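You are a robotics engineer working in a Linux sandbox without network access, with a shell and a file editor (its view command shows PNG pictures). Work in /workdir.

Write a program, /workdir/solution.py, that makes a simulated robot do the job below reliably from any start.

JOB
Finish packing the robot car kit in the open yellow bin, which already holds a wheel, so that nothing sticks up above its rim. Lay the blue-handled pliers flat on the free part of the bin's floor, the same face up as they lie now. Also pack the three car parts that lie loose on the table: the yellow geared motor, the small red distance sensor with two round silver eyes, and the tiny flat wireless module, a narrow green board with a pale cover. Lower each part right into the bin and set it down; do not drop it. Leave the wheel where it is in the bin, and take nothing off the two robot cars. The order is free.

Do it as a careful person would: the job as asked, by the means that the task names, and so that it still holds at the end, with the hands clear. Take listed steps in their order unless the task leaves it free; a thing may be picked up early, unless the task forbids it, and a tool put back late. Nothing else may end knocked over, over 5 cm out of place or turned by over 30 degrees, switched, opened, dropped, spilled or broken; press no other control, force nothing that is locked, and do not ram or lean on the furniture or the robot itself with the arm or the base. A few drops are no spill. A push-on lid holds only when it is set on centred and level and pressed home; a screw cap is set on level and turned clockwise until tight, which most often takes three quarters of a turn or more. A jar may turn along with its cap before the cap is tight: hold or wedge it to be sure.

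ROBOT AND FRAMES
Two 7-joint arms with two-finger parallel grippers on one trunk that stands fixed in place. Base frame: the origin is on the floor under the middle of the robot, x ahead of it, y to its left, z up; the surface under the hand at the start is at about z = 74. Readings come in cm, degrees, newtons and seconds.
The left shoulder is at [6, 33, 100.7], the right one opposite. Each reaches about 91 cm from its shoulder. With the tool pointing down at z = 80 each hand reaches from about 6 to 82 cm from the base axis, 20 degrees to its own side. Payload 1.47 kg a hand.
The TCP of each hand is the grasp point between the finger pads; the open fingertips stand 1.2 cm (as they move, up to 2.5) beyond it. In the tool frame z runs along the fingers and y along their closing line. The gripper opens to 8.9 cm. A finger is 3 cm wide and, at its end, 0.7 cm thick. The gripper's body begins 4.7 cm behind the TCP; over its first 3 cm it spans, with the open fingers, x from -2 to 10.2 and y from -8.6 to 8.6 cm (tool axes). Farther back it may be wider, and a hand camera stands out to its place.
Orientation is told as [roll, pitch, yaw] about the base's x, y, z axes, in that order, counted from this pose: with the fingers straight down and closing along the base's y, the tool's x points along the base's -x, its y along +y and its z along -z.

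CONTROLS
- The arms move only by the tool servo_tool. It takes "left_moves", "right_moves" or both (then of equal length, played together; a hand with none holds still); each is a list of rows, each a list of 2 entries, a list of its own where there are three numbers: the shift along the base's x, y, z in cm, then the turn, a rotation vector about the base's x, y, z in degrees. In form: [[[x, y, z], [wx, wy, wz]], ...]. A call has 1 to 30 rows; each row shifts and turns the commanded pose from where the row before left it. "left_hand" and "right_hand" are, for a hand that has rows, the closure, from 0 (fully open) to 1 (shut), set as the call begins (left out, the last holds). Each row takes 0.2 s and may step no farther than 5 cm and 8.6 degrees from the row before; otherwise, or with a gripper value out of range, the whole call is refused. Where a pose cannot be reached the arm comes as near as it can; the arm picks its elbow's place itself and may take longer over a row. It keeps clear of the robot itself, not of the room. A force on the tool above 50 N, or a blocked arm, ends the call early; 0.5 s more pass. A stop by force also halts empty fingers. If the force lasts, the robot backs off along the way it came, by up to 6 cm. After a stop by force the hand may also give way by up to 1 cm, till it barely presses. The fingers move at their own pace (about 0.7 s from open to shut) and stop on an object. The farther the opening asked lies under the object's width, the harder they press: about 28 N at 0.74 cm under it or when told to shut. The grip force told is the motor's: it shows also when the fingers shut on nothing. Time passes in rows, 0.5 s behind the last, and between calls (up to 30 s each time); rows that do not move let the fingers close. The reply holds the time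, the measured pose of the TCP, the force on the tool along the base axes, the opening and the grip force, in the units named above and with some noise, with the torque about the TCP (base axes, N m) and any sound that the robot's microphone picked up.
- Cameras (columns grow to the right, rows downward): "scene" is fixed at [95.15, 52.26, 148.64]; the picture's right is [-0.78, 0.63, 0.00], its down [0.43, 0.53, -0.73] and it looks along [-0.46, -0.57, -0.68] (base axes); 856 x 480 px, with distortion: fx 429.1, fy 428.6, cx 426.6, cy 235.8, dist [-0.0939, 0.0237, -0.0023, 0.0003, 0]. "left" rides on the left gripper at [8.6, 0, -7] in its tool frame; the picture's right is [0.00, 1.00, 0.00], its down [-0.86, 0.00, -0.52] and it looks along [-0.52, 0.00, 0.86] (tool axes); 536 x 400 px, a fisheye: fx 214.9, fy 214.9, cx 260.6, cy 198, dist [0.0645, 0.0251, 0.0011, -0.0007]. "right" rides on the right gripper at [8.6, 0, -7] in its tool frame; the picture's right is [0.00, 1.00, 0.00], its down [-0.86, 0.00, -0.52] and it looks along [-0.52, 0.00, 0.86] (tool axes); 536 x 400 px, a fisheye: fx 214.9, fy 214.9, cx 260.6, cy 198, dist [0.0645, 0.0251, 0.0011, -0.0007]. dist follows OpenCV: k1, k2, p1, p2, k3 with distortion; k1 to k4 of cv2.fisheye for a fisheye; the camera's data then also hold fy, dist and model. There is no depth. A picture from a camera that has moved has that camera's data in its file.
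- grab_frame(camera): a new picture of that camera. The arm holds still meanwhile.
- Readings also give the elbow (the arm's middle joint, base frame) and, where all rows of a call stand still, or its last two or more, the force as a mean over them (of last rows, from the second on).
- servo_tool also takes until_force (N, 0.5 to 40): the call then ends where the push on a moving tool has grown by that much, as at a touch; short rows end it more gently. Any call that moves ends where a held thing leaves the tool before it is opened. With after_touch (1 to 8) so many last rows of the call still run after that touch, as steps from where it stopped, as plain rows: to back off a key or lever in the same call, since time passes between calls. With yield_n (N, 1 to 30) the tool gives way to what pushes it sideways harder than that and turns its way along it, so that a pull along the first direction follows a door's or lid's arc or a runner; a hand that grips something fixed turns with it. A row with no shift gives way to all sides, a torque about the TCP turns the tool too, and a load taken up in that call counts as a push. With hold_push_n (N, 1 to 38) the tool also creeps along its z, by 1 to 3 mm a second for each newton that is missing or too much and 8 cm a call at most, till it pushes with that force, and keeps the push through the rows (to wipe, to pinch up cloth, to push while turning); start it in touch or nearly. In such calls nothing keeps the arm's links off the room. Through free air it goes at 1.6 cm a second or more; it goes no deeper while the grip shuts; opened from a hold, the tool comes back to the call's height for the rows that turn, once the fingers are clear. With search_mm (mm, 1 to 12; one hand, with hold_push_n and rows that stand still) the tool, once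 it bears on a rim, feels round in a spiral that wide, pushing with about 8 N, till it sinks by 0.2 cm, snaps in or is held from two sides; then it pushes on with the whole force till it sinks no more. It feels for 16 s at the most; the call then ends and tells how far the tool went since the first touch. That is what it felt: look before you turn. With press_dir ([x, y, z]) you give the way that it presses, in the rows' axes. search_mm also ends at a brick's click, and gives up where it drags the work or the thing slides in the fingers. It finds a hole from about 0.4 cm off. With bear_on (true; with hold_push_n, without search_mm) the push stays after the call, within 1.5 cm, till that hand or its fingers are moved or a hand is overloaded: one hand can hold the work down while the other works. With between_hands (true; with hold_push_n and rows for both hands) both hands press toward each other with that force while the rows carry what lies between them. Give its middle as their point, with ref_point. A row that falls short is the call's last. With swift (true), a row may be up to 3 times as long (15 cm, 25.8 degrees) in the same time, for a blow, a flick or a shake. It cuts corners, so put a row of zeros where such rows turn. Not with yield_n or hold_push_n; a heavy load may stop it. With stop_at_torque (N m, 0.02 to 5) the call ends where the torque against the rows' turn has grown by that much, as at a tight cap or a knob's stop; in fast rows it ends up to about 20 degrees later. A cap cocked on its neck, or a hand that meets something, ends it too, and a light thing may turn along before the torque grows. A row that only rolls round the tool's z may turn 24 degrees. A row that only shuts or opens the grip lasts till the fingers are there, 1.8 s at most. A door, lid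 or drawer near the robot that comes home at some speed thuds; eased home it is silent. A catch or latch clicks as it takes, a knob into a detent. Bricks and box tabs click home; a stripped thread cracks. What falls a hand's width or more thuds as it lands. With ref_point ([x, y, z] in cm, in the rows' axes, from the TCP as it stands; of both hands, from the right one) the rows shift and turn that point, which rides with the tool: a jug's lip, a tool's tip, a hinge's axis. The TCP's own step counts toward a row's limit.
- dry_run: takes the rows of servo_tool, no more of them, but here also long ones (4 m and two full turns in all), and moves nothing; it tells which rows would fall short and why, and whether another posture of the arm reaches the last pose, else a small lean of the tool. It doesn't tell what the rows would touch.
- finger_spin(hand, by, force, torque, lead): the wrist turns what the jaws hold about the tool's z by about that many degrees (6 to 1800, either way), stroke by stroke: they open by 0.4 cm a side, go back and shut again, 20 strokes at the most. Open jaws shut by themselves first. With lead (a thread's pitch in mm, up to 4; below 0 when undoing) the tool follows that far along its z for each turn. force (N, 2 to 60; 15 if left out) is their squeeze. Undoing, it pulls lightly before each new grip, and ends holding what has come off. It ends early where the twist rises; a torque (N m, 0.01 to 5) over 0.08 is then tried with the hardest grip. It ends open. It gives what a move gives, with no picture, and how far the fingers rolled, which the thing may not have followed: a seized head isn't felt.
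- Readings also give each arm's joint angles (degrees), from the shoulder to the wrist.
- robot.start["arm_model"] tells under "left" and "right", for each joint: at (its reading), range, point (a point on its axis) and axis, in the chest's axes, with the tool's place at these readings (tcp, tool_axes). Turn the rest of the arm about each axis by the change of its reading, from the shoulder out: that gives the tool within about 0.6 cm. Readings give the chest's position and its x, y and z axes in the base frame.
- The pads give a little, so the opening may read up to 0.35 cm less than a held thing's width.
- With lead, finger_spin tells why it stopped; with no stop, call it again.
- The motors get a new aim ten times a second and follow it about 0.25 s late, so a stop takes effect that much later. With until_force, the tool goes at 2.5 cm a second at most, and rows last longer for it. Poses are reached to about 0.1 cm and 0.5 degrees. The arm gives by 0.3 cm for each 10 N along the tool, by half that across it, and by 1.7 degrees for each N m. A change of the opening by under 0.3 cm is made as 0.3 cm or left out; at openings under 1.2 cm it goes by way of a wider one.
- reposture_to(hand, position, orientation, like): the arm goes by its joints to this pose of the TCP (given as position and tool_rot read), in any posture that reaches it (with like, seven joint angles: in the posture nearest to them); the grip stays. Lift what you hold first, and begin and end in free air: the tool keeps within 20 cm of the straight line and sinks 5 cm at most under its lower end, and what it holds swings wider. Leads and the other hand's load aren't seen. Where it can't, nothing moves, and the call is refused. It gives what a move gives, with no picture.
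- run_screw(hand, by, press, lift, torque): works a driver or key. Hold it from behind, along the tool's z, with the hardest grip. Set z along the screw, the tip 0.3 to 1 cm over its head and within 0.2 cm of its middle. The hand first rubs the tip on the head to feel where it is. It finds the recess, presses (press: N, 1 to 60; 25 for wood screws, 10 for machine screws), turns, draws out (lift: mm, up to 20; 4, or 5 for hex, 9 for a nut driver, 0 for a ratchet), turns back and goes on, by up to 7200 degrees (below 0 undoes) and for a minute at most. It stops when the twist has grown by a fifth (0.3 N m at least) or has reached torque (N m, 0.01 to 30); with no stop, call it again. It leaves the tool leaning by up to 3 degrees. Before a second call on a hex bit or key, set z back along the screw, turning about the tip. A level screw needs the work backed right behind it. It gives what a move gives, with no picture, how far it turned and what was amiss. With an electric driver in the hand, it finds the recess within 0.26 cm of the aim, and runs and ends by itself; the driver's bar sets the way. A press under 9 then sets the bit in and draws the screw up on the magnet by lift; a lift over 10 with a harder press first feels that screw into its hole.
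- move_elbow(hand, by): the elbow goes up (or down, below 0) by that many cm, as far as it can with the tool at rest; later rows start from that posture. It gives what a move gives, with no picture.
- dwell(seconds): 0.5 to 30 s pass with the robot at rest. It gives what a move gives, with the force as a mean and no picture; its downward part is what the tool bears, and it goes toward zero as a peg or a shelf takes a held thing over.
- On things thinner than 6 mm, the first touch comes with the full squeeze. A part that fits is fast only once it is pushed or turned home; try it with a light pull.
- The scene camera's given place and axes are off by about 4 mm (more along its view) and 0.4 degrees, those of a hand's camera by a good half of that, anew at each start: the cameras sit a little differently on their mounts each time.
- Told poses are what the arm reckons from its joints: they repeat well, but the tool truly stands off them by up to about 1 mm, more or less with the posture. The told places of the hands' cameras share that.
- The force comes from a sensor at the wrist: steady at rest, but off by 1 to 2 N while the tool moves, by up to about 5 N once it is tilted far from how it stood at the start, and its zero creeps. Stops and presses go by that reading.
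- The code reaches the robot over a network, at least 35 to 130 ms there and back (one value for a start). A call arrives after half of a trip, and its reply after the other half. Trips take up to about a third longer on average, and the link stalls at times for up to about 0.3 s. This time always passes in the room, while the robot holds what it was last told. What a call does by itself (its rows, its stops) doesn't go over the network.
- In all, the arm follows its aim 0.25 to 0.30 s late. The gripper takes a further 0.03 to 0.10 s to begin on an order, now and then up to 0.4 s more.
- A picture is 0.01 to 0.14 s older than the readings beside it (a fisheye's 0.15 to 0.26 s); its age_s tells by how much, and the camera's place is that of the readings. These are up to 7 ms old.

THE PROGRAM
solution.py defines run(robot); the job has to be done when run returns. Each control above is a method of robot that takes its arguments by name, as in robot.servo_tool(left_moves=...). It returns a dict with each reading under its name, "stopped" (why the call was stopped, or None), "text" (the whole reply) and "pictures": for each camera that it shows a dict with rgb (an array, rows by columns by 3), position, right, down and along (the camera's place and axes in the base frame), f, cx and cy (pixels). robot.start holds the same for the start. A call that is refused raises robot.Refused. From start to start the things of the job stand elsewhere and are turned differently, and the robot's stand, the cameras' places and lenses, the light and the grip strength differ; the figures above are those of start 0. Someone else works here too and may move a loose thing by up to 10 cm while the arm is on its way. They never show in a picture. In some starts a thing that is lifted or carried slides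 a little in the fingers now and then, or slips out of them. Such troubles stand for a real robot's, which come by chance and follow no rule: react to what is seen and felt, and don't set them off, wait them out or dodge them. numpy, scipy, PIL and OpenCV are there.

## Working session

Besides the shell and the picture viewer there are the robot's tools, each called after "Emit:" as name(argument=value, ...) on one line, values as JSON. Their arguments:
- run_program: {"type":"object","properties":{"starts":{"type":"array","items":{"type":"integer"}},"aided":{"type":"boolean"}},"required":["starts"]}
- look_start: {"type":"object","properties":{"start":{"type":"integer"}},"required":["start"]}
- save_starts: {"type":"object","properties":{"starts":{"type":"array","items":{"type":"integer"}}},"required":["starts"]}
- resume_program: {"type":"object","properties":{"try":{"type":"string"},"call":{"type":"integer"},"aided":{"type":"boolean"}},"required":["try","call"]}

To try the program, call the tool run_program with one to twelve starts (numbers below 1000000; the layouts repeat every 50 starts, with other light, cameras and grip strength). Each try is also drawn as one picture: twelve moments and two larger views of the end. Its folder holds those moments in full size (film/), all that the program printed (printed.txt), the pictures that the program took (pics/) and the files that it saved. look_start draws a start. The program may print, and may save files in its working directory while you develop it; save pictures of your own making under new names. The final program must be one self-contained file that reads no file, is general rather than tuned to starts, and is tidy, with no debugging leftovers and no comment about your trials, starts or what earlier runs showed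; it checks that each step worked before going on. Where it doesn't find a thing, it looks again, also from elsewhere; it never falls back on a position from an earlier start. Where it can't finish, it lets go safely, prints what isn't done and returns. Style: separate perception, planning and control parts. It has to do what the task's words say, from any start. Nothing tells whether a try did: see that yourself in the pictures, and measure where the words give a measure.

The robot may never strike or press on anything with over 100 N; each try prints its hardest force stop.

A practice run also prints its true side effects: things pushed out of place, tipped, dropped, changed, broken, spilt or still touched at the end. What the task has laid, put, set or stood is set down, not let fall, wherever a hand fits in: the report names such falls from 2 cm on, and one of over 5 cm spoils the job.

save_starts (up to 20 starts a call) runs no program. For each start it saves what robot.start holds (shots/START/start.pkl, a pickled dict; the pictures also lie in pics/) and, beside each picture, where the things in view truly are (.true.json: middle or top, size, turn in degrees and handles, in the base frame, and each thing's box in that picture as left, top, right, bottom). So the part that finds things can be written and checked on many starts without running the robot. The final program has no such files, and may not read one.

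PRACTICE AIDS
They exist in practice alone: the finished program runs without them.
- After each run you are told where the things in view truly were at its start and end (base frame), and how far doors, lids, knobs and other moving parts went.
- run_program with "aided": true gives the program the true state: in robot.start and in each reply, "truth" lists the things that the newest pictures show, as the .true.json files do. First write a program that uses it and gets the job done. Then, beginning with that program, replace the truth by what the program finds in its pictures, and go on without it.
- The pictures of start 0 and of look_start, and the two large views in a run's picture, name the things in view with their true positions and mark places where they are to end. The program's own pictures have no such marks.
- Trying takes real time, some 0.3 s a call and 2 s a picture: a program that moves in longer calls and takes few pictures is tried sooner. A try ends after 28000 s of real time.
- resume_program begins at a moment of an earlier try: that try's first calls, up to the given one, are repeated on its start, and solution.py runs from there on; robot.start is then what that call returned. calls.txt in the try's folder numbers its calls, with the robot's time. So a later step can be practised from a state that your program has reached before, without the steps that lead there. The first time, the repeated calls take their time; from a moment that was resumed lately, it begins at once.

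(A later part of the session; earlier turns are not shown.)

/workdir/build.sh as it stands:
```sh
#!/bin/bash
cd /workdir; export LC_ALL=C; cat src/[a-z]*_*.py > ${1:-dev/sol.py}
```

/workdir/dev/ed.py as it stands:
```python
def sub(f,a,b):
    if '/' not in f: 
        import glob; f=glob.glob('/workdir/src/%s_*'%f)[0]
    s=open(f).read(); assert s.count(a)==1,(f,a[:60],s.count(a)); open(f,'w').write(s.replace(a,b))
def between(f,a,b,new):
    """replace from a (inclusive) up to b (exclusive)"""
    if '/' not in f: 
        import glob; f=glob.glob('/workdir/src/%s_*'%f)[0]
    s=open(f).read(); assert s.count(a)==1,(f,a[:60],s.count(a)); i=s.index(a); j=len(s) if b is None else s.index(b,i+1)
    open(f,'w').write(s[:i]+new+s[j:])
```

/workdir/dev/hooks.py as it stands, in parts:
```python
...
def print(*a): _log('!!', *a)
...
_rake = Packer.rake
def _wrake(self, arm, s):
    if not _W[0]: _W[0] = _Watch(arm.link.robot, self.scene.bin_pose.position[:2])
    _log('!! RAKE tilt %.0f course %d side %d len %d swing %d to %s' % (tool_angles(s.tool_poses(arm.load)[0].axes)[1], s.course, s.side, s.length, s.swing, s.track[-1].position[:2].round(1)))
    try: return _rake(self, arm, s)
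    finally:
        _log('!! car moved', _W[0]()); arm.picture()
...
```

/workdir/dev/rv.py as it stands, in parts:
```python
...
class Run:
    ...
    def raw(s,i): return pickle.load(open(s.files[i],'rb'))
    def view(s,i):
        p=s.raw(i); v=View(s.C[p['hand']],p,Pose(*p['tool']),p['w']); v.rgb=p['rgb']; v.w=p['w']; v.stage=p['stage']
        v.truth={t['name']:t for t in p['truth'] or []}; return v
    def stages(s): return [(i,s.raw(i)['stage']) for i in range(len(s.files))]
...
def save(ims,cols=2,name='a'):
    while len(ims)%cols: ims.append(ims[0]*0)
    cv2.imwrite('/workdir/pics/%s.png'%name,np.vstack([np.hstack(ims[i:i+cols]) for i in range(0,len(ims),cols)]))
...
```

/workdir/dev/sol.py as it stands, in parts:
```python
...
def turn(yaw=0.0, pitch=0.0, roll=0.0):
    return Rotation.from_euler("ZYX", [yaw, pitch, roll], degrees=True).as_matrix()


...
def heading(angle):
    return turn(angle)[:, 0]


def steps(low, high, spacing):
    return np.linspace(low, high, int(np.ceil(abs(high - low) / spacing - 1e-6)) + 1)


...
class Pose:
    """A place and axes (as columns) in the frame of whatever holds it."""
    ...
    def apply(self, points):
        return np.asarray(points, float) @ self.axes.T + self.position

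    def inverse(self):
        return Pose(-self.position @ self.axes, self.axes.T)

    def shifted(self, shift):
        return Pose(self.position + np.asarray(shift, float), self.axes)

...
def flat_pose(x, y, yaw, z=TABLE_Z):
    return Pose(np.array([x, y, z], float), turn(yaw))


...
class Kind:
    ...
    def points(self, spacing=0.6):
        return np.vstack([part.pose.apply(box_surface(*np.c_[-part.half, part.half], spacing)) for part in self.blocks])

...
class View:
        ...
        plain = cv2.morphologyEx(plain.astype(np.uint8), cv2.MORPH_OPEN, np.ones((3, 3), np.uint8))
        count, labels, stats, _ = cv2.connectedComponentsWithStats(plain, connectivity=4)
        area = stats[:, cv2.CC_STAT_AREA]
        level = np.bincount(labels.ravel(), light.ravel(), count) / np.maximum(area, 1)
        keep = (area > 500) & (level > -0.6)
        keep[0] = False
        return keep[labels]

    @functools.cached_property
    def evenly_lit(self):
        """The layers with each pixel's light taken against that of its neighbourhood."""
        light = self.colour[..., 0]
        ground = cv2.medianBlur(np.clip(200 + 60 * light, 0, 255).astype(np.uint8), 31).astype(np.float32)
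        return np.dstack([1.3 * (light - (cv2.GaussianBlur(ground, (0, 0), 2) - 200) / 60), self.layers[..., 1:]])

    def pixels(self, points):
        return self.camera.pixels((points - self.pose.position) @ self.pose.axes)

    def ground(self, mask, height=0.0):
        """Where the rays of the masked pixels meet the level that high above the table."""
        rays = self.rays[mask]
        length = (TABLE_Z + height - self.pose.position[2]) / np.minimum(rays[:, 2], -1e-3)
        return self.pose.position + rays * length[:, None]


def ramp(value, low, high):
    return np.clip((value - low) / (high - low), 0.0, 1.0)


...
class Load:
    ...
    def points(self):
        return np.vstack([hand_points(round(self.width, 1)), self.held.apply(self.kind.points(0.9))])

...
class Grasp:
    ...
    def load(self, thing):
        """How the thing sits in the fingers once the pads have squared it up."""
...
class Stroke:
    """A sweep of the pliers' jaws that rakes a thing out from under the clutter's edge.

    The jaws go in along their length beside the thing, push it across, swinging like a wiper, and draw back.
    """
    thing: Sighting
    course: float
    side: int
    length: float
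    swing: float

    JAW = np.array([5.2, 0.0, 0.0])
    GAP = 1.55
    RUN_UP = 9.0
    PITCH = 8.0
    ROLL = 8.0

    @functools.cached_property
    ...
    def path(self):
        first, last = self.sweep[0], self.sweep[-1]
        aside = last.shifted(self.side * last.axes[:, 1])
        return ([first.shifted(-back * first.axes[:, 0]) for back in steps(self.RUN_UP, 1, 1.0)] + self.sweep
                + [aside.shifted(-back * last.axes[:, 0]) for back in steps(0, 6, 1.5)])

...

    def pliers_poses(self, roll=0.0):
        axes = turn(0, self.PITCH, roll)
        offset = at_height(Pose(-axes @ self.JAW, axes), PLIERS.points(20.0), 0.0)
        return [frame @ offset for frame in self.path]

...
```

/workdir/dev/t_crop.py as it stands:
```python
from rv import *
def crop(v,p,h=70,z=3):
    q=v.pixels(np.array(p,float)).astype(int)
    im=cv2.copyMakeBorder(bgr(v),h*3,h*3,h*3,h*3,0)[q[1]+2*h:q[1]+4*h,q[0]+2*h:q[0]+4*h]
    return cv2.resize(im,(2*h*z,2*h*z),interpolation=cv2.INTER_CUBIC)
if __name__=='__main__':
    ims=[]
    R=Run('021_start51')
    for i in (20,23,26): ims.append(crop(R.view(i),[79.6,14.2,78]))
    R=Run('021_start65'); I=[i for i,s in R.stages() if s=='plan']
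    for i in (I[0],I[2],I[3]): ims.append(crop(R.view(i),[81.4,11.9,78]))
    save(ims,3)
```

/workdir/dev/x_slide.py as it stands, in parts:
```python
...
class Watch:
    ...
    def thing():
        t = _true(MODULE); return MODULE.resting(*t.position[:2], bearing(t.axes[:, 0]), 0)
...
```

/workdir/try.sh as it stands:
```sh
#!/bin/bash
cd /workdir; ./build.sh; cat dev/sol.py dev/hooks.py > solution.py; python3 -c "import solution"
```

Emit:
run_program(starts=[51,65,57,101,115], aided=true)

```text
start 51: the program crashed; ended at 204 s after 100 calls; force stops 0; side effects: none; picture: runs/027_start51/film.png
truly, at the start (base frame, cm): pliers middle [55.8, 16.2, 74.8], turned 180.0 degrees; parts bin top [31.0, 15.0, 74.4], turned 0.0 degrees; wireless module middle [79.6, 14.2, 74.3], turned 12.0 degrees; parts bin middle [31.0, 15.0, 80.2], turned 0.0 degrees; geared motor middle [37.5, -11.6, 75.1], turned 157.0 degrees; distance sensor middle [61.4, 0.4, 74.9], turned 161.0 degrees; spare wheel middle [34.4, 20.5, 75.6], turned -90.0 degrees; marker pen middle [48.0, 31.0, 74.9], turned -70.0 degrees; empty tape core middle [48.5, -10.5, 74.9], turned -90.0 degrees; tester plunger middle [52.5, -17.3, 75.9], slid to -0.0 (shut 0.0, open 0.8); battery tester middle [52.5, -21.5, 75.3], turned -90.0 degrees; cross screwdriver middle [47.5, 48.0, 75.5], turned -78.0 degrees; insulating tape middle [54.0, -4.0, 74.9], turned -90.0 degrees
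truly, at the end (base frame, cm): pliers middle [56.9, 14.9, 74.8], turned -179.0 degrees; wireless module middle [79.6, 14.2, 74.3], turned 12.0 degrees; parts bin middle [31.0, 15.0, 80.2], turned 0.0 degrees; geared motor middle [37.5, -11.6, 75.1], turned 157.0 degrees; distance sensor middle [61.4, 0.4, 74.9], turned 161.0 degrees; jumper wire middle [77.9, 17.3, 82.7]; jumper wire middle [78.9, 15.6, 80.9]; propped car motor driver middle [80.7, 18.5, 81.9], turned -85.0 degrees; jumper wire middle [80.9, 20.6, 83.6]; jumper wire middle [81.1, 15.9, 84.3]; jumper wire middle [81.1, 14.5, 80.1]; battery middle [81.8, 17.4, 80.1], turned -92.0 degrees; battery middle [81.9, 18.9, 80.1], turned -92.0 degrees; battery middle [81.9, 20.3, 80.1], turned -92.0 degrees; battery middle [82.0, 21.8, 80.1], turned -92.0 degrees; jumper wire middle [82.2, 15.1, 78.9]
truly, parts that move: tester plunger slides from 0 (shut) to 8 (open) mm: -0 at the start, -0 to -0 on the way, -0 at the end; test wheel turns from 0 (shut) to 360 (open) degrees: -0 at the start, -0 to -0 on the way, -0 at the end; voltage dial turns from 0 (shut) to 270 (open) degrees: 0 at the start, 0 to 0 on the way, 0 at the end; supply switch turns from -12 (shut) to 12 (open) degrees: -12 at the start, -12 to -12 on the way, -12 at the end; station switch turns from -12 (shut) to 12 (open) degrees: -12 at the start, -12 to -12 on the way, -12 at the end; temperature dial turns from 0 (shut) to 270 (open) degrees: 0 at the start, 0 to 0 on the way, 0 at the end; run button slides from 0 (shut) to 2 (open) mm: -0 at the start, -0 to -0 on the way, -0 at the end; upload button slides from 0 (shut) to 1 (open) mm: -0 at the start, -0 to -0 on the way, -0 at the end
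Traceback (most recent call last):
  File "solution.py", line 1947, in run
    packer.persist(packer.pack, kind)
    ~~~~~~~~~~~~~~^^^^^^^^^^^^^^^^^^^
  File "solution.py", line 1931, in persist
    if step(kind):
       ~~~~^^^^^^
  File "solution.py", line 1921, in pack
    plan = self.make_room(kind)
  File "solution.py", line 1916, in make_room
    self.handle(pick, functools.partial(self.rake, stroke=stroke))
    ~~~~~~~~~~~^^^^^^^^^^^^^^^^^^^^^^^^^^^^^^^^^^^^^^^^^^^^^^^^^^^
  File "solution.py", line 1895, in handle
    use(arm)
    ~~~^^^^^
TypeError: _wrake() got an unexpected keyword argument 'stroke'

start 65: the program crashed; ended at 202 s after 98 calls; force stops 0; side effects: none; picture: runs/027_start65/film.png
truly, at the start (base frame, cm): pliers middle [52.2, 9.1, 74.8], turned -49.0 degrees; parts bin top [31.0, 15.0, 74.4], turned 0.0 degrees; wireless module middle [81.4, 11.9, 74.3], turned 153.0 degrees; parts bin middle [31.0, 15.0, 80.2], turned 0.0 degrees; geared motor middle [29.4, -20.4, 75.1], turned -42.0 degrees; distance sensor middle [62.3, -4.3, 74.9], turned 109.0 degrees; spare wheel middle [34.4, 20.5, 75.6], turned -90.0 degrees; empty tape core middle [48.5, -10.5, 74.9], turned -90.0 degrees; tester plunger middle [52.5, -17.3, 75.9], slid to -0.0 (shut 0.0, open 0.8); battery tester middle [52.5, -21.5, 75.3], turned -90.0 degrees
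truly, at the end (base frame, cm): pliers middle [57.7, 9.4, 74.8], turned -48.0 degrees; wireless module middle [81.4, 11.9, 74.3], turned 153.0 degrees; parts bin middle [31.0, 15.0, 80.2], turned 0.0 degrees; geared motor middle [29.4, -20.4, 75.1], turned -42.0 degrees; distance sensor middle [62.3, -4.3, 74.9], turned 109.0 degrees; insulating tape middle [54.0, -4.0, 74.9], turned -90.0 degrees; marker pen middle [48.0, 31.0, 74.9], turned -70.0 degrees; empty tape core middle [48.5, -10.5, 74.9], turned -90.0 degrees; jumper wire middle [77.9, 17.3, 82.7]; jumper wire middle [78.9, 15.6, 80.9]; jumper wire middle [77.3, -1.3, 81.5]; jumper wire middle [75.0, -5.0, 80.9]; jumper wire middle [78.0, -0.3, 81.4]; propped car motor driver middle [80.7, 18.5, 81.9], turned -85.0 degrees; jumper wire middle [81.1, 15.9, 84.3]; jumper wire middle [81.1, 14.5, 80.1]
truly, parts that move: tester plunger slides from 0 (shut) to 8 (open) mm: -0 at the start, -0 to -0 on the way, -0 at the end; test wheel turns from 0 (shut) to 360 (open) degrees: -0 at the start, -0 to -0 on the way, -0 at the end; voltage dial turns from 0 (shut) to 270 (open) degrees: 0 at the start, 0 to 0 on the way, 0 at the end; supply switch turns from -12 (shut) to 12 (open) degrees: -12 at the start, -12 to -12 on the way, -12 at the end; station switch turns from -12 (shut) to 12 (open) degrees: -12 at the start, -12 to -12 on the way, -12 at the end; temperature dial turns from 0 (shut) to 270 (open) degrees: 0 at the start, 0 to 0 on the way, 0 at the end; run button slides from 0 (shut) to 2 (open) mm: -0 at the start, -0 to -0 on the way, -0 at the end; caster wheel turns from 0 (shut) to 360 (open) degrees: 2.8 at the start, 2.8 to 2.8 on the way, 2.8 at the end
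Traceback (most recent call last):
  File "solution.py", line 1947, in run
    packer.persist(packer.pack, kind)
    ~~~~~~~~~~~~~~^^^^^^^^^^^^^^^^^^^
  File "solution.py", line 1931, in persist
    if step(kind):
       ~~~~^^^^^^
  File "solution.py", line 1921, in pack
    plan = self.make_room(kind)
  File "solution.py", line 1916, in make_room
    self.handle(pick, functools.partial(self.rake, stroke=stroke))
    ~~~~~~~~~~~^^^^^^^^^^^^^^^^^^^^^^^^^^^^^^^^^^^^^^^^^^^^^^^^^^^
  File "solution.py", line 1895, in handle
    use(arm)
    ~~~^^^^^
TypeError: _wrake() got an unexpected keyword argument 'stroke'

start 57: the program crashed; ended at 352 s after 193 calls; force stops 0; side effects: none; picture: runs/027_start57/film.png
truly, at the start (base frame, cm): pliers middle [54.6, 12.1, 74.8], turned -1.0 degrees; parts bin top [31.0, 15.0, 74.4], turned 0.0 degrees; wireless module middle [75.8, 18.4, 74.3], turned 11.0 degrees; parts bin middle [31.0, 15.0, 80.2], turned 0.0 degrees; geared motor middle [35.1, -17.1, 75.1], turned -50.0 degrees; distance sensor middle [61.5, -14.4, 74.9], turned -67.0 degrees; spare wheel middle [34.4, 20.5, 75.6], turned -90.0 degrees; empty tape core middle [48.5, -10.5, 74.9], turned -90.0 degrees; marker pen middle [48.0, 31.0, 74.9], turned -70.0 degrees; tester plunger middle [52.5, -17.3, 75.9], slid to -0.0 (shut 0.0, open 0.8); insulating tape middle [54.0, -4.0, 74.9], turned -90.0 degrees; battery tester middle [52.5, -21.5, 75.3], turned -90.0 degrees
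truly, at the end (base frame, cm): pliers middle [61.3, 19.3, 74.8], turned -2.0 degrees; parts bin top [31.0, 15.0, 74.4], turned 0.0 degrees; wireless module middle [75.8, 18.4, 74.3], turned 11.0 degrees; parts bin middle [31.0, 15.0, 80.2], turned 0.0 degrees; geared motor middle [35.1, -17.1, 75.1], turned -50.0 degrees; distance sensor middle [61.5, -14.4, 74.9], turned -67.0 degrees; marker pen middle [48.0, 31.0, 74.9], turned -70.0 degrees; computer power plug middle [70.1, 36.3, 74.4], turned -54.0 degrees; jumper wire middle [77.9, 17.3, 82.7]; jumper wire middle [78.9, 15.6, 80.9]; jumper wire middle [80.9, 20.7, 83.6]; propped car motor driver middle [80.7, 18.5, 81.9], turned -85.0 degrees; single-board computer middle [75.1, 35.7, 75.0], turned -54.0 degrees; jumper wire middle [77.1, 37.7, 81.0]; jumper wire middle [79.1, 34.8, 80.0]; jumper wire middle [81.1, 16.0, 84.3]
truly, parts that move: tester plunger slides from 0 (shut) to 8 (open) mm: -0 at the start, -0 to -0 on the way, -0 at the end; test wheel turns from 0 (shut) to 360 (open) degrees: -0 at the start, -0 to -0 on the way, -0 at the end; voltage dial turns from 0 (shut) to 270 (open) degrees: 0 at the start, 0 to 0 on the way, 0 at the end; supply switch turns from -12 (shut) to 12 (open) degrees: -12 at the start, -12 to -12 on the way, -12 at the end; station switch turns from -12 (shut) to 12 (open) degrees: -12 at the start, -12 to -12 on the way, -12 at the end; temperature dial turns from 0 (shut) to 270 (open) degrees: 0 at the start, 0 to 0 on the way, 0 at the end; drive wheel turns from 0 (shut) to 360 (open) degrees: -0 at the start, -0 to -0 on the way, -0 at the end; caster fork turns from 0 (shut) to 360 (open) degrees: -0.3 at the start, -0.3 to -0.3 on the way, -0.3 at the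 end
Traceback (most recent call last):
  File "solution.py", line 1947, in run
    packer.persist(packer.pack, kind)
    ~~~~~~~~~~~~~~^^^^^^^^^^^^^^^^^^^
  File "solution.py", line 1931, in persist
    if step(kind):
       ~~~~^^^^^^
  File "solution.py", line 1921, in pack
    plan = self.make_room(kind)
  File "solution.py", line 1916, in make_room
    self.handle(pick, functools.partial(self.rake, stroke=stroke))
    ~~~~~~~~~~~^^^^^^^^^^^^^^^^^^^^^^^^^^^^^^^^^^^^^^^^^^^^^^^^^^^
  File "solution.py", line 1895, in handle
    use(arm)
    ~~~^^^^^
TypeError: _wrake() got an unexpected keyword argument 'stroke'

start 101: the program crashed; ended at 203 s after 100 calls; force stops 0; side effects: none; picture: runs/027_start101/film.png
truly, at the start (base frame, cm): pliers middle [55.8, 16.2, 74.8], turned 180.0 degrees; parts bin top [31.0, 15.0, 74.4], turned 0.0 degrees; wireless module middle [79.6, 14.2, 74.3], turned 12.0 degrees; parts bin middle [31.0, 15.0, 80.2], turned 0.0 degrees; geared motor middle [37.5, -11.6, 75.1], turned 157.0 degrees; distance sensor middle [61.4, 0.4, 74.9], turned 161.0 degrees; spare wheel middle [34.4, 20.5, 75.6], turned -90.0 degrees; marker pen middle [48.0, 31.0, 74.9], turned -70.0 degrees; cross screwdriver middle [47.5, 48.0, 75.5], turned -78.0 degrees; empty tape core middle [48.5, -10.5, 74.9], turned -90.0 degrees
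truly, at the end (base frame, cm): pliers middle [55.4, 13.4, 74.8], turned 180.0 degrees; parts bin top [31.0, 15.0, 74.4], turned 0.0 degrees; wireless module middle [79.6, 14.2, 74.3], turned 12.0 degrees; parts bin middle [31.0, 15.0, 80.2], turned 0.0 degrees; geared motor middle [37.5, -11.6, 75.1], turned 157.0 degrees; distance sensor middle [61.4, 0.4, 74.9], turned 161.0 degrees; jumper wire middle [77.9, 17.3, 82.7]; jumper wire middle [78.9, 15.6, 80.9]; propped car motor driver middle [80.7, 18.5, 81.9], turned -85.0 degrees; jumper wire middle [81.1, 15.9, 84.3]; jumper wire middle [80.9, 20.6, 83.6]; jumper wire middle [81.1, 14.5, 80.1]; battery middle [81.8, 17.4, 80.1], turned -92.0 degrees; battery middle [81.9, 18.9, 80.1], turned -92.0 degrees; battery middle [81.9, 20.3, 80.1], turned -92.0 degrees; jumper wire middle [82.2, 15.1, 78.9]
truly, parts that move: tester plunger slides from 0 (shut) to 8 (open) mm: -0 at the start, -0 to -0 on the way, -0 at the end; test wheel turns from 0 (shut) to 360 (open) degrees: -0 at the start, -0 to -0 on the way, -0 at the end; voltage dial turns from 0 (shut) to 270 (open) degrees: 0 at the start, 0 to 0 on the way, 0 at the end; supply switch turns from -12 (shut) to 12 (open) degrees: -12 at the start, -12 to -12 on the way, -12 at the end; station switch turns from -12 (shut) to 12 (open) degrees: -12 at the start, -12 to -12 on the way, -12 at the end; temperature dial turns from 0 (shut) to 270 (open) degrees: 0 at the start, 0 to 0 on the way, 0 at the end; run button slides from 0 (shut) to 2 (open) mm: -0 at the start, -0 to -0 on the way, -0 at the end
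Traceback (most recent call last):
  File "solution.py", line 1947, in run
    packer.persist(packer.pack, kind)
    ~~~~~~~~~~~~~~^^^^^^^^^^^^^^^^^^^
  File "solution.py", line 1931, in persist
    if step(kind):
       ~~~~^^^^^^
  File "solution.py", line 1921, in pack
    plan = self.make_room(kind)
  File "solution.py", line 1916, in make_room
    self.handle(pick, functools.partial(self.rake, stroke=stroke))
    ~~~~~~~~~~~^^^^^^^^^^^^^^^^^^^^^^^^^^^^^^^^^^^^^^^^^^^^^^^^^^^
  File "solution.py", line 1895, in handle
    use(arm)
    ~~~^^^^^
TypeError: _wrake() got an unexpected keyword argument 'stroke'

start 115: the program crashed; ended at 201 s after 98 calls; force stops 0; side effects: none; picture: runs/027_start115/film.png
truly, at the start (base frame, cm): pliers middle [52.2, 9.1, 74.8], turned -49.0 degrees; parts bin top [31.0, 15.0, 74.4], turned 0.0 degrees; wireless module middle [81.4, 11.9, 74.3], turned 153.0 degrees; parts bin middle [31.0, 15.0, 80.2], turned 0.0 degrees; geared motor middle [29.4, -20.4, 75.1], turned -42.0 degrees; distance sensor middle [62.3, -4.3, 74.9], turned 109.0 degrees; spare wheel middle [34.4, 20.5, 75.6], turned -90.0 degrees; empty tape core middle [48.5, -10.5, 74.9], turned -90.0 degrees; tester plunger middle [52.5, -17.3, 75.9], slid to -0.0 (shut 0.0, open 0.8); marker pen middle [48.0, 31.0, 74.9], turned -70.0 degrees; insulating tape middle [54.0, -4.0, 74.9], turned -90.0 degrees; battery tester middle [52.5, -21.5, 75.3], turned -90.0 degrees; rechargeable battery middle [50.5, -34.6, 75.1], turned 0.0 degrees; jumper wire middle [77.1, -7.5, 86.1]; cross screwdriver middle [47.5, 48.0, 75.5], turned -78.0 degrees
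truly, at the end (base frame, cm): pliers middle [57.7, 9.5, 74.8], turned -49.0 degrees; wireless module middle [81.4, 11.9, 74.3], turned 153.0 degrees; parts bin middle [31.0, 15.0, 80.2], turned 0.0 degrees; geared motor middle [29.4, -20.4, 75.1], turned -42.0 degrees; distance sensor middle [62.3, -4.3, 74.9], turned 109.0 degrees; insulating tape middle [54.0, -4.0, 74.9], turned -90.0 degrees; marker pen middle [48.0, 31.0, 74.9], turned -70.0 degrees; empty tape core middle [48.5, -10.5, 74.9], turned -90.0 degrees; jumper wire middle [77.9, 17.3, 82.7]; jumper wire middle [78.9, 15.6, 80.9]; jumper wire middle [77.3, -1.3, 81.5]; jumper wire middle [75.0, -5.0, 80.9]; jumper wire middle [78.0, -0.3, 81.4]; propped car motor driver middle [80.7, 18.5, 81.9], turned -85.0 degrees; jumper wire middle [81.1, 15.9, 84.3]; jumper wire middle [81.1, 14.5, 80.1]
truly, parts that move: tester plunger slides from 0 (shut) to 8 (open) mm: -0 at the start, -0 to -0 on the way, -0 at the end; test wheel turns from 0 (shut) to 360 (open) degrees: -0 at the start, -0 to -0 on the way, -0 at the end; voltage dial turns from 0 (shut) to 270 (open) degrees: 0 at the start, 0 to 0 on the way, 0 at the end; supply switch turns from -12 (shut) to 12 (open) degrees: -12 at the start, -12 to -12 on the way, -12 at the end; station switch turns from -12 (shut) to 12 (open) degrees: -12 at the start, -12 to -12 on the way, -12 at the end; temperature dial turns from 0 (shut) to 270 (open) degrees: 0 at the start, 0 to 0 on the way, 0 at the end; run button slides from 0 (shut) to 2 (open) mm: -0 at the start, -0 to -0 on the way, -0 at the end
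Traceback (most recent call last):
  File "solution.py", line 1947, in run
    packer.persist(packer.pack, kind)
    ~~~~~~~~~~~~~~^^^^^^^^^^^^^^^^^^^
  File "solution.py", line 1931, in persist
    if step(kind):
       ~~~~^^^^^^
  File "solution.py", line 1921, in pack
    plan = self.make_room(kind)
  File "solution.py", line 1916, in make_room
    self.handle(pick, functools.partial(self.rake, stroke=stroke))
    ~~~~~~~~~~~^^^^^^^^^^^^^^^^^^^^^^^^^^^^^^^^^^^^^^^^^^^^^^^^^^^
  File "solution.py", line 1895, in handle
    use(arm)
    ~~~^^^^^
TypeError: _wrake() got an unexpected keyword argument 'stroke'
```

```bash
cd /workdir && dev/lg.sh 027; grep -h "measure_load" runs/027*/log.txt
```

```text
== 027_start101 [203|100]
  gear r w1.83 s0 t0 l0 st0.00
  dist r w1.6 s0 t10 l0 st0.33 c#23:0.91 low-0.03
== 027_start115 [201|98]
  gear r w1.83 s0 t0 l0 st0.00
  dist r w1.6 s0 t10 l0 st0.46 c#22:0.92 low-0.04
== 027_start51 [204|100]
  gear r w1.83 s0 t0 l0 st0.00
  dist r w1.6 s0 t10 l0 st0.34 c#23:0.91 low-0.01
== 027_start57 [352|193]
  gear r w1.83 s0 t0 l0 st0.00
  dist r w1.6 s0 t10 l0 st0.34 search #12-32 0.69 [76.11 18.73] c#45:0.89 low-0.05
== 027_start65 [202|98]
  gear r w1.83 s0 t0 l-10 st0.33
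  dist r w1.6 s0 t10 l0 st0.47 c#22:0.92 low-0.01
```

```bash
cd /workdir && sed -i 's/^def _wrake(self, arm, s):/def _wrake(self, arm, stroke):\n    s = stroke/' dev/hooks.py && ./try.sh && python3 -c "import solution"
```

```text
(no output)
```

Emit:
run_program(starts=[51,65,57], aided=true)

```text
start 51: the program ran to its end; ended at 636 s after 299 calls; force stops 0; side effects: none; picture: runs/028_start51/film.png
truly, at the start (base frame, cm): pliers middle [55.8, 16.2, 74.8], turned 180.0 degrees; parts bin top [31.0, 15.0, 74.4], turned 0.0 degrees; wireless module middle [79.6, 14.2, 74.3], turned 12.0 degrees; parts bin middle [31.0, 15.0, 80.2], turned 0.0 degrees; geared motor middle [37.5, -11.6, 75.1], turned 157.0 degrees; distance sensor middle [61.4, 0.4, 74.9], turned 161.0 degrees; spare wheel middle [34.4, 20.5, 75.6], turned -90.0 degrees; marker pen middle [48.0, 31.0, 74.9], turned -70.0 degrees; empty tape core middle [48.5, -10.5, 74.9], turned -90.0 degrees; tester plunger middle [52.5, -17.3, 75.9], slid to -0.0 (shut 0.0, open 0.8); battery tester middle [52.5, -21.5, 75.3], turned -90.0 degrees; cross screwdriver middle [47.5, 48.0, 75.5], turned -78.0 degrees; insulating tape middle [54.0, -4.0, 74.9], turned -90.0 degrees
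truly, at the end (base frame, cm): pliers middle [27.4, 13.5, 75.2], turned -85.0 degrees; parts bin top [31.0, 15.0, 74.4], turned 0.0 degrees; wireless module middle [31.6, 7.2, 74.7], turned -74.0 degrees; parts bin middle [31.0, 15.0, 80.2], turned 0.0 degrees; geared motor middle [34.3, 14.2, 75.5], turned 90.0 degrees; distance sensor middle [34.3, 10.3, 75.3], turned -4.0 degrees; sponge middle [38.5, -59.0, 75.6]; cross screwdriver middle [47.5, 48.0, 75.5], turned -78.0 degrees; alkaline battery middle [50.5, -45.4, 75.1], turned 0.0 degrees; rechargeable battery middle [50.5, -40.0, 75.1], turned 0.0 degrees; alkaline battery middle [51.1, -42.7, 75.1], turned 0.0 degrees; blue battery tray middle [50.5, -40.0, 75.1], turned -90.0 degrees; rechargeable battery middle [51.1, -37.3, 75.1], turned 0.0 degrees; spare wheel middle [34.4, 20.5, 75.6], turned -90.0 degrees; rechargeable battery middle [50.5, -34.6, 75.1], turned 0.0 degrees; marker pen middle [48.0, 31.0, 74.9], turned -70.0 degrees
truly, parts that move: tester plunger slides from 0 (shut) to 8 (open) mm: -0 at the start, -0 to -0 on the way, -0 at the end; test wheel turns from 0 (shut) to 360 (open) degrees: -0 at the start, -0 to -0 on the way, -0 at the end; voltage dial turns from 0 (shut) to 270 (open) degrees: 0 at the start, 0 to 0 on the way, 0 at the end; supply switch turns from -12 (shut) to 12 (open) degrees: -12 at the start, -12 to -12 on the way, -12 at the end; station switch turns from -12 (shut) to 12 (open) degrees: -12 at the start, -12 to -12 on the way, -12 at the end; temperature dial turns from 0 (shut) to 270 (open) degrees: 0 at the start, 0 to 0 on the way, 0 at the end; run button slides from 0 (shut) to 2 (open) mm: -0 at the start, -0 to -0 on the way, -0 at the end;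 upload button slides from 0 (shut) to 1 (open) mm: -0 at the start, -0 to -0 on the way, -0 at the end

start 65: the program ran to its end; ended at 543 s after 255 calls; force stops 0; side effects: none; picture: runs/028_start65/film.png
truly, at the start (base frame, cm): pliers middle [52.2, 9.1, 74.8], turned -49.0 degrees; parts bin top [31.0, 15.0, 74.4], turned 0.0 degrees; wireless module middle [81.4, 11.9, 74.3], turned 153.0 degrees; parts bin middle [31.0, 15.0, 80.2], turned 0.0 degrees; geared motor middle [29.4, -20.4, 75.1], turned -42.0 degrees; distance sensor middle [62.3, -4.3, 74.9], turned 109.0 degrees; spare wheel middle [34.4, 20.5, 75.6], turned -90.0 degrees; empty tape core middle [48.5, -10.5, 74.9], turned -90.0 degrees; tester plunger middle [52.5, -17.3, 75.9], slid to -0.0 (shut 0.0, open 0.8); battery tester middle [52.5, -21.5, 75.3], turned -90.0 degrees
truly, at the end (base frame, cm): pliers middle [27.5, 13.4, 75.2], turned -85.0 degrees; parts bin top [31.1, 15.2, 74.4], turned 0.0 degrees; wireless module middle [34.2, 7.3, 74.7], turned 158.0 degrees; parts bin middle [31.1, 15.2, 80.2], turned 0.0 degrees; geared motor middle [34.2, 14.9, 75.5], turned -90.0 degrees; distance sensor middle [34.3, 11.1, 75.3], turned 177.0 degrees; sponge middle [38.5, -59.0, 75.6]; cross screwdriver middle [47.5, 48.0, 75.5], turned -78.0 degrees; alkaline battery middle [50.5, -45.4, 75.1], turned 0.0 degrees; rechargeable battery middle [50.5, -40.0, 75.1], turned 0.0 degrees; alkaline battery middle [51.1, -42.7, 75.1], turned 0.0 degrees; blue battery tray middle [50.5, -40.0, 75.1], turned -90.0 degrees; spare wheel middle [34.5, 20.8, 75.6], turned -90.0 degrees; rechargeable battery middle [51.1, -37.3, 75.1], turned 0.0 degrees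; rechargeable battery middle [50.5, -34.6, 75.1], turned 0.0 degrees; marker pen middle [48.0, 31.0, 74.9], turned -70.0 degrees
truly, parts that move: tester plunger slides from 0 (shut) to 8 (open) mm: -0 at the start, -0 to -0 on the way, -0 at the end; test wheel turns from 0 (shut) to 360 (open) degrees: -0 at the start, -0 to -0 on the way, -0 at the end; voltage dial turns from 0 (shut) to 270 (open) degrees: 0 at the start, 0 to 0 on the way, 0 at the end; supply switch turns from -12 (shut) to 12 (open) degrees: -12 at the start, -12 to -12 on the way, -12 at the end; station switch turns from -12 (shut) to 12 (open) degrees: -12 at the start, -12 to -12 on the way, -12 at the end; temperature dial turns from 0 (shut) to 270 (open) degrees: 0 at the start, 0 to 0 on the way, 0 at the end; run button slides from 0 (shut) to 2 (open) mm: -0 at the start, -0 to -0 on the way, -0 at the end; caster wheel turns from 0 (shut) to 360 (open) degrees: 2.8 at the start, -0 to 2.8 on the way, -0 at the end

start 57: the program ran to its end; ended at 666 s after 339 calls; force stops 0; side effects: none; picture: runs/028_start57/film.png
truly, at the start (base frame, cm): pliers middle [54.6, 12.1, 74.8], turned -1.0 degrees; parts bin top [31.0, 15.0, 74.4], turned 0.0 degrees; wireless module middle [75.8, 18.4, 74.3], turned 11.0 degrees; parts bin middle [31.0, 15.0, 80.2], turned 0.0 degrees; geared motor middle [35.1, -17.1, 75.1], turned -50.0 degrees; distance sensor middle [61.5, -14.4, 74.9], turned -67.0 degrees; spare wheel middle [34.4, 20.5, 75.6], turned -90.0 degrees; empty tape core middle [48.5, -10.5, 74.9], turned -90.0 degrees; marker pen middle [48.0, 31.0, 74.9], turned -70.0 degrees; tester plunger middle [52.5, -17.3, 75.9], slid to -0.0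 (shut 0.0, open 0.8); insulating tape middle [54.0, -4.0, 74.9], turned -90.0 degrees; battery tester middle [52.5, -21.5, 75.3], turned -90.0 degrees
truly, at the end (base frame, cm): pliers middle [28.8, 13.4, 75.2], turned 85.0 degrees; parts bin top [31.0, 15.0, 74.4], turned 0.0 degrees; wireless module middle [34.8, 7.3, 74.7], turned 9.0 degrees; parts bin middle [31.0, 15.0, 80.2], turned 0.0 degrees; geared motor middle [34.1, 14.2, 75.5], turned -90.0 degrees; distance sensor middle [34.1, 10.4, 75.3], turned -4.0 degrees; sponge middle [38.5, -59.0, 75.6]; cross screwdriver middle [47.5, 48.0, 75.5], turned -78.0 degrees; alkaline battery middle [50.5, -45.4, 75.1], turned 0.0 degrees; rechargeable battery middle [50.5, -40.0, 75.1], turned 0.0 degrees; alkaline battery middle [51.1, -42.7, 75.1], turned 0.0 degrees; blue battery tray middle [50.5, -40.0, 75.1], turned -90.0 degrees; rechargeable battery middle [51.1, -37.3, 75.1], turned 0.0 degrees; spare wheel middle [34.4, 20.5, 75.6], turned -90.0 degrees; rechargeable battery middle [50.5, -34.6, 75.1], turned 0.0 degrees; marker pen middle [48.0, 31.0, 74.9], turned -70.0 degrees
truly, parts that move: tester plunger slides from 0 (shut) to 8 (open) mm: -0 at the start, -0 to -0 on the way, -0 at the end; test wheel turns from 0 (shut) to 360 (open) degrees: -0 at the start, -0 to -0 on the way, -0 at the end; voltage dial turns from 0 (shut) to 270 (open) degrees: 0 at the start, 0 to 0 on the way, 0 at the end; supply switch turns from -12 (shut) to 12 (open) degrees: -12 at the start, -12 to -12 on the way, -12 at the end; station switch turns from -12 (shut) to 12 (open) degrees: -12 at the start, -12 to -12 on the way, -12 at the end; temperature dial turns from 0 (shut) to 270 (open) degrees: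 0 at the start, 0 to 0 on the way, 0 at the end; drive wheel turns from 0 (shut) to 360 (open) degrees: -0 at the start, -0 to -0 on the way, -0 at the end; caster fork turns from 0 (shut) to 360 (open) degrees: -0.3 at the start, -0.3 to -0.3 on the way, -0.3 at the end
```

```bash
cd /workdir && dev/lg.sh 028; grep -h "measure_load" runs/028*/log.txt
```

```text
== 028_start51 [633|298]
  gear r w1.83 s0 t0 l0 st0.00
  dist r w1.6 s0 t10 l0 st0.35 c#23:0.91 !! RAKE tilt 23 course 20 side 1 len 6 swing 60 to [75.4  9.3] !! car moved 0.0/0.0 low0.20 search #26-28 0.77 [77.58  8.95]
  wire l w1.6 s42 t48 l0 st5.53 c#41:0.82 low-0.18 ok:None search #45-47 0.92 [55.79 14.1 ]
  plie l w1.44 s0 t10 l0 st0.08 c#48:0.93 low-0.08 ok:None
  gear r w1.83 s0 t0 l0 st0.00 c#52:0.79 low-0.07 ok:None
  dist r w1.6 s0 t10 l0 st0.30 c#56:0.75 low-0.15 ok:None
== 028_start57 [663|338]
  gear r w1.83 s0 t10 l0 st0.08
  dist r w1.6 s0 t10 l0 st0.34 search #12-32 0.69 [76.11 18.68] c#45:0.89 !! RAKE tilt 7 course 10 side -1 len 12 swing 60 to [66.3 25.4] !! car moved 0.0/0.0 low-0.01 search #48-50 0.80 [67.43 25.58]
  wire l w1.6 s0 t10 l0 st1.15 c#51:0.85 low-0.22 ok:None search #55-57 0.89 [60.04 34.02]
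  plie l w1.44 s0 t10 l0 st0.08 c#58:0.89 low-0.09 ok:None
  gear r w1.83 s0 t10 l0 st0.08 c#62:0.80 low0.02 ok:None
  dist r w1.6 s0 t10 l0 st0.32 c#66:0.85 low-0.09 ok:None
== 028_start65 [541|254]
  gear r w1.83 s0 t0 l-10 st0.33
  dist r w1.6 s0 t10 l0 st0.46 c#21:0.92 !! RAKE tilt 40 course 20 side -1 len 15 swing 60 to [67.9 18.1] !! car moved 0.0/0.0 low-0.00 search #24-26 0.80 [70.61 22.45]
  wire l w1.6 s15 t30 l0 st2.54 c#33:0.87 low-0.13 ok:None search #37-39 0.91 [52.52  9.61]
  plie l w1.44 s0 t10 l0 st0.08 c#40:0.93 low-0.05 ok:None
  gear l w1.83 s0 t0 l0 st0.37 c#44:0.87 low0.19 ok:None
  dist l w1.6 s0 t0 l0 st0.40 c#48:0.82 HELD(#49 w 1.57 err [ 0.1  -0.05 -0.55] -0 tilt 5/7) low-0.18 ok:None
[203|99] measure_load err [0.23 0.02 0.14] -1 tilt 11/12
[339|189] measure_load err [ 0.07 -0.01 -0.16] -1 tilt 11/11
[178|88] measure_load err [0.02 0.05 0.07] 1 tilt 11/12
```

```bash
cd /workdir/dev && cat > t_dist.py <<'E'
import glob,pickle,numpy as np,os,re,sys
for d in sorted(glob.glob('/workdir/runs/0*')):
    if os.path.basename(d)<(sys.argv[1] if len(sys.argv)>1 else '013'): continue
    P={}; out=''; held=set()
    for f in sorted(glob.glob(d+'/v*.pkl')):
        p=pickle.load(open(f,'rb'))
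        if p.get('load'): held.add(p['load']['kind'])
        for t in p.get('truth') or []:
            n=t['name']
            if n in('pliers','geared motor','distance sensor','wireless module','parts bin') and 'centre' in t and n not in held:
                c=np.array(t['centre'][:2])
                if n in P and np.linalg.norm(c-P[n])>.8: out+=' [%s %s %s %.1f]'%(n[:5],f[-7:-4],p.get('stage'),np.linalg.norm(c-P[n]))
                P[n]=c
    if out: print(os.path.basename(d),out[:200])
E
python3 t_dist.py; grep -l "slipped" ../runs/*/log.txt; cd ..; for r in 014 016 017 021; do dev/lg.sh $r | grep -o "HELD([^)]*)" ; done | head -20
```

```text
014_start3  [parts 023 close_in 0.8] [dista 023 close_in 12.5]
016_start11  [plier 019 search 1.2]
016_start16  [dista 025 search 1.2]
017_start1  [geare 017 search 5.8]
017_start2  [wirel 026 search 2.8]
020_start7  [wirel 038  3.4] [wirel 039  1.9]
021_start50  [geare 017 search 6.3]
021_start55  [wirel 027 search 8.2]
022_start65  [wirel 031 close_in 14.9]
023_start1  [wirel 003  7.8] [wirel 004  3.8]
025_start1  [wirel 015  2.7] [wirel 016  2.7] [wirel 017  1.2]
025_start15  [wirel 015  1.5] [wirel 016  3.1] [wirel 017  3.6]
026_start1  [wirel 025  13.9]
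026_start15  [wirel 027 search 9.7] [wirel 062  4.0] [wirel 100  10.3]
026_start7  [wirel 049  14.1]
028_start51  [wirel 025  5.6]
028_start57  [wirel 047  11.0]
028_start65  [wirel 023  15.1]
HELD(#25 w 1.56 err [ 0.46 -0.03 -0.37] 0 tilt 7/0)
HELD(#25 w 1.40 err [-0.21 -0.48 -0.03] -1 tilt 14/18)
HELD(#46 w 1.41 err [ 0.49 -0.08  0.17] 0 tilt 17/19)
HELD(#13 w 1.44 err [ 0.   -0.48  0.15] 0 tilt 10/10)
HELD(#25 w 1.52 err [ 0.52 -0.06 -0.38] -0 tilt 6/1)
```

```bash
cd /workdir/dev && python3 - <<'E'
from ed import *
between('g','''    @functools.cached_property
    def sweep(self):''','''    def pliers_poses''','''    @functools.cached_property
    def track(self):
        """The thing's poses while it is pushed along, always square to the jaws."""
        poses = [self.thing.pose]
        for swung in -self.side * self.swing * np.linspace(0, 1, self.length + 1)[1:]:
            poses.append(Pose(poses[-1].position + heading(self.course + swung - 90 * self.side), turn(swung) @ poses[0].axes))
        return poses

    @functools.cached_property
    def path(self):
        """Level frames on the table under the jaws, about a centimetre apart."""
        pose, across = self.thing.pose, self.side * heading(self.course + 90)
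        beside = (pose.apply(self.thing.kind.points(20.0)) @ across).max() - pose.position @ across + self.GAP
        first = flat_pose(*(pose.position + beside * across)[:2], self.course)
        sweep = [later @ pose.inverse() @ first for later in self.track]
        last = sweep[-1].shifted(self.side * sweep[-1].axes[:, 1])
        return ([first.shifted(-back * first.axes[:, 0]) for back in steps(self.RUN_UP, 1, 1.0)] + sweep
                + [last.shifted(-back * last.axes[:, 0]) for back in steps(0, 6, 1.5)])

''')
sub('g','    length: float\n    swing','    length: int\n    swing')
E
cd ..; ./build.sh; cd dev; timeout 570 python3 t_rake.py | grep -v "^02"; cat t_inbin.py; python3 -c "
from t_crop import *
ims=[]
for n in('028_start51','028_start57','028_start65','021_start52'):
    R=Run(n); I=[i for i,s in R.stages() if s=='confirm']
    for i in I[-2:]:
        v=R.view(i); b=Pose(*R.raw(i)['scene']['bin']); ims.append(crop(v,b.position+[0,-2,0],100,2))
save(ims,4)"
```

```text
    left (-3.2, 1.92, 0) -1 -20 tipdir -0.9 | 40 1 6 20 end [82.73  9.15 74.25] room 1.8 hand 1.4 3.8s
    then None
    left (-3.2, 1.92, 0) -1 -10 tipdir -1.0 | 30 1 6 0 end [82.76  9.16 74.25] room 1.6 hand 1.1 4.3s
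    then None
    left (-3.2, 1.92, 0) 1 48 tipdir 0.7 | 30 1 6 0 end [84.46  6.81 74.25] room 1.0 hand 0.8 3.4s
    then None
    left (-3.2, 1.92, 0) 1 48 tipdir 0.7 | 30 1 6 0 end [84.52  6.82 74.25] room 1.0 hand 0.9 3.4s
    then None
    left (-3.2, -1.92, 0) 1 30 tipdir 0.9 | -10 1 15 60 end [66.21  7.75 74.25] room 5.7 hand 2.4 8.4s
    then (0.1, 10, False)
from rv import *
ims=[]
for n in ('016_start10','016_start12','016_start16','017_start3','017_start19','017_start18'):
    R=Run(n); I=[i for i,s in R.stages() if s=='confirm'][-2:]
    for i in I[:1] if n>'016_start2' else I[1:]:
        v=R.view(i); b=truebin(v); q=v.pixels(b.apply([0,0,0.4])).astype(int)
        im=cv2.copyMakeBorder(bgr(v),100,100,100,100,0)[q[1]:q[1]+200,q[0]:q[0]+200]
        ims.append(cv2.resize(im,(400,400),interpolation=cv2.INTER_CUBIC))
save(ims,3)
```

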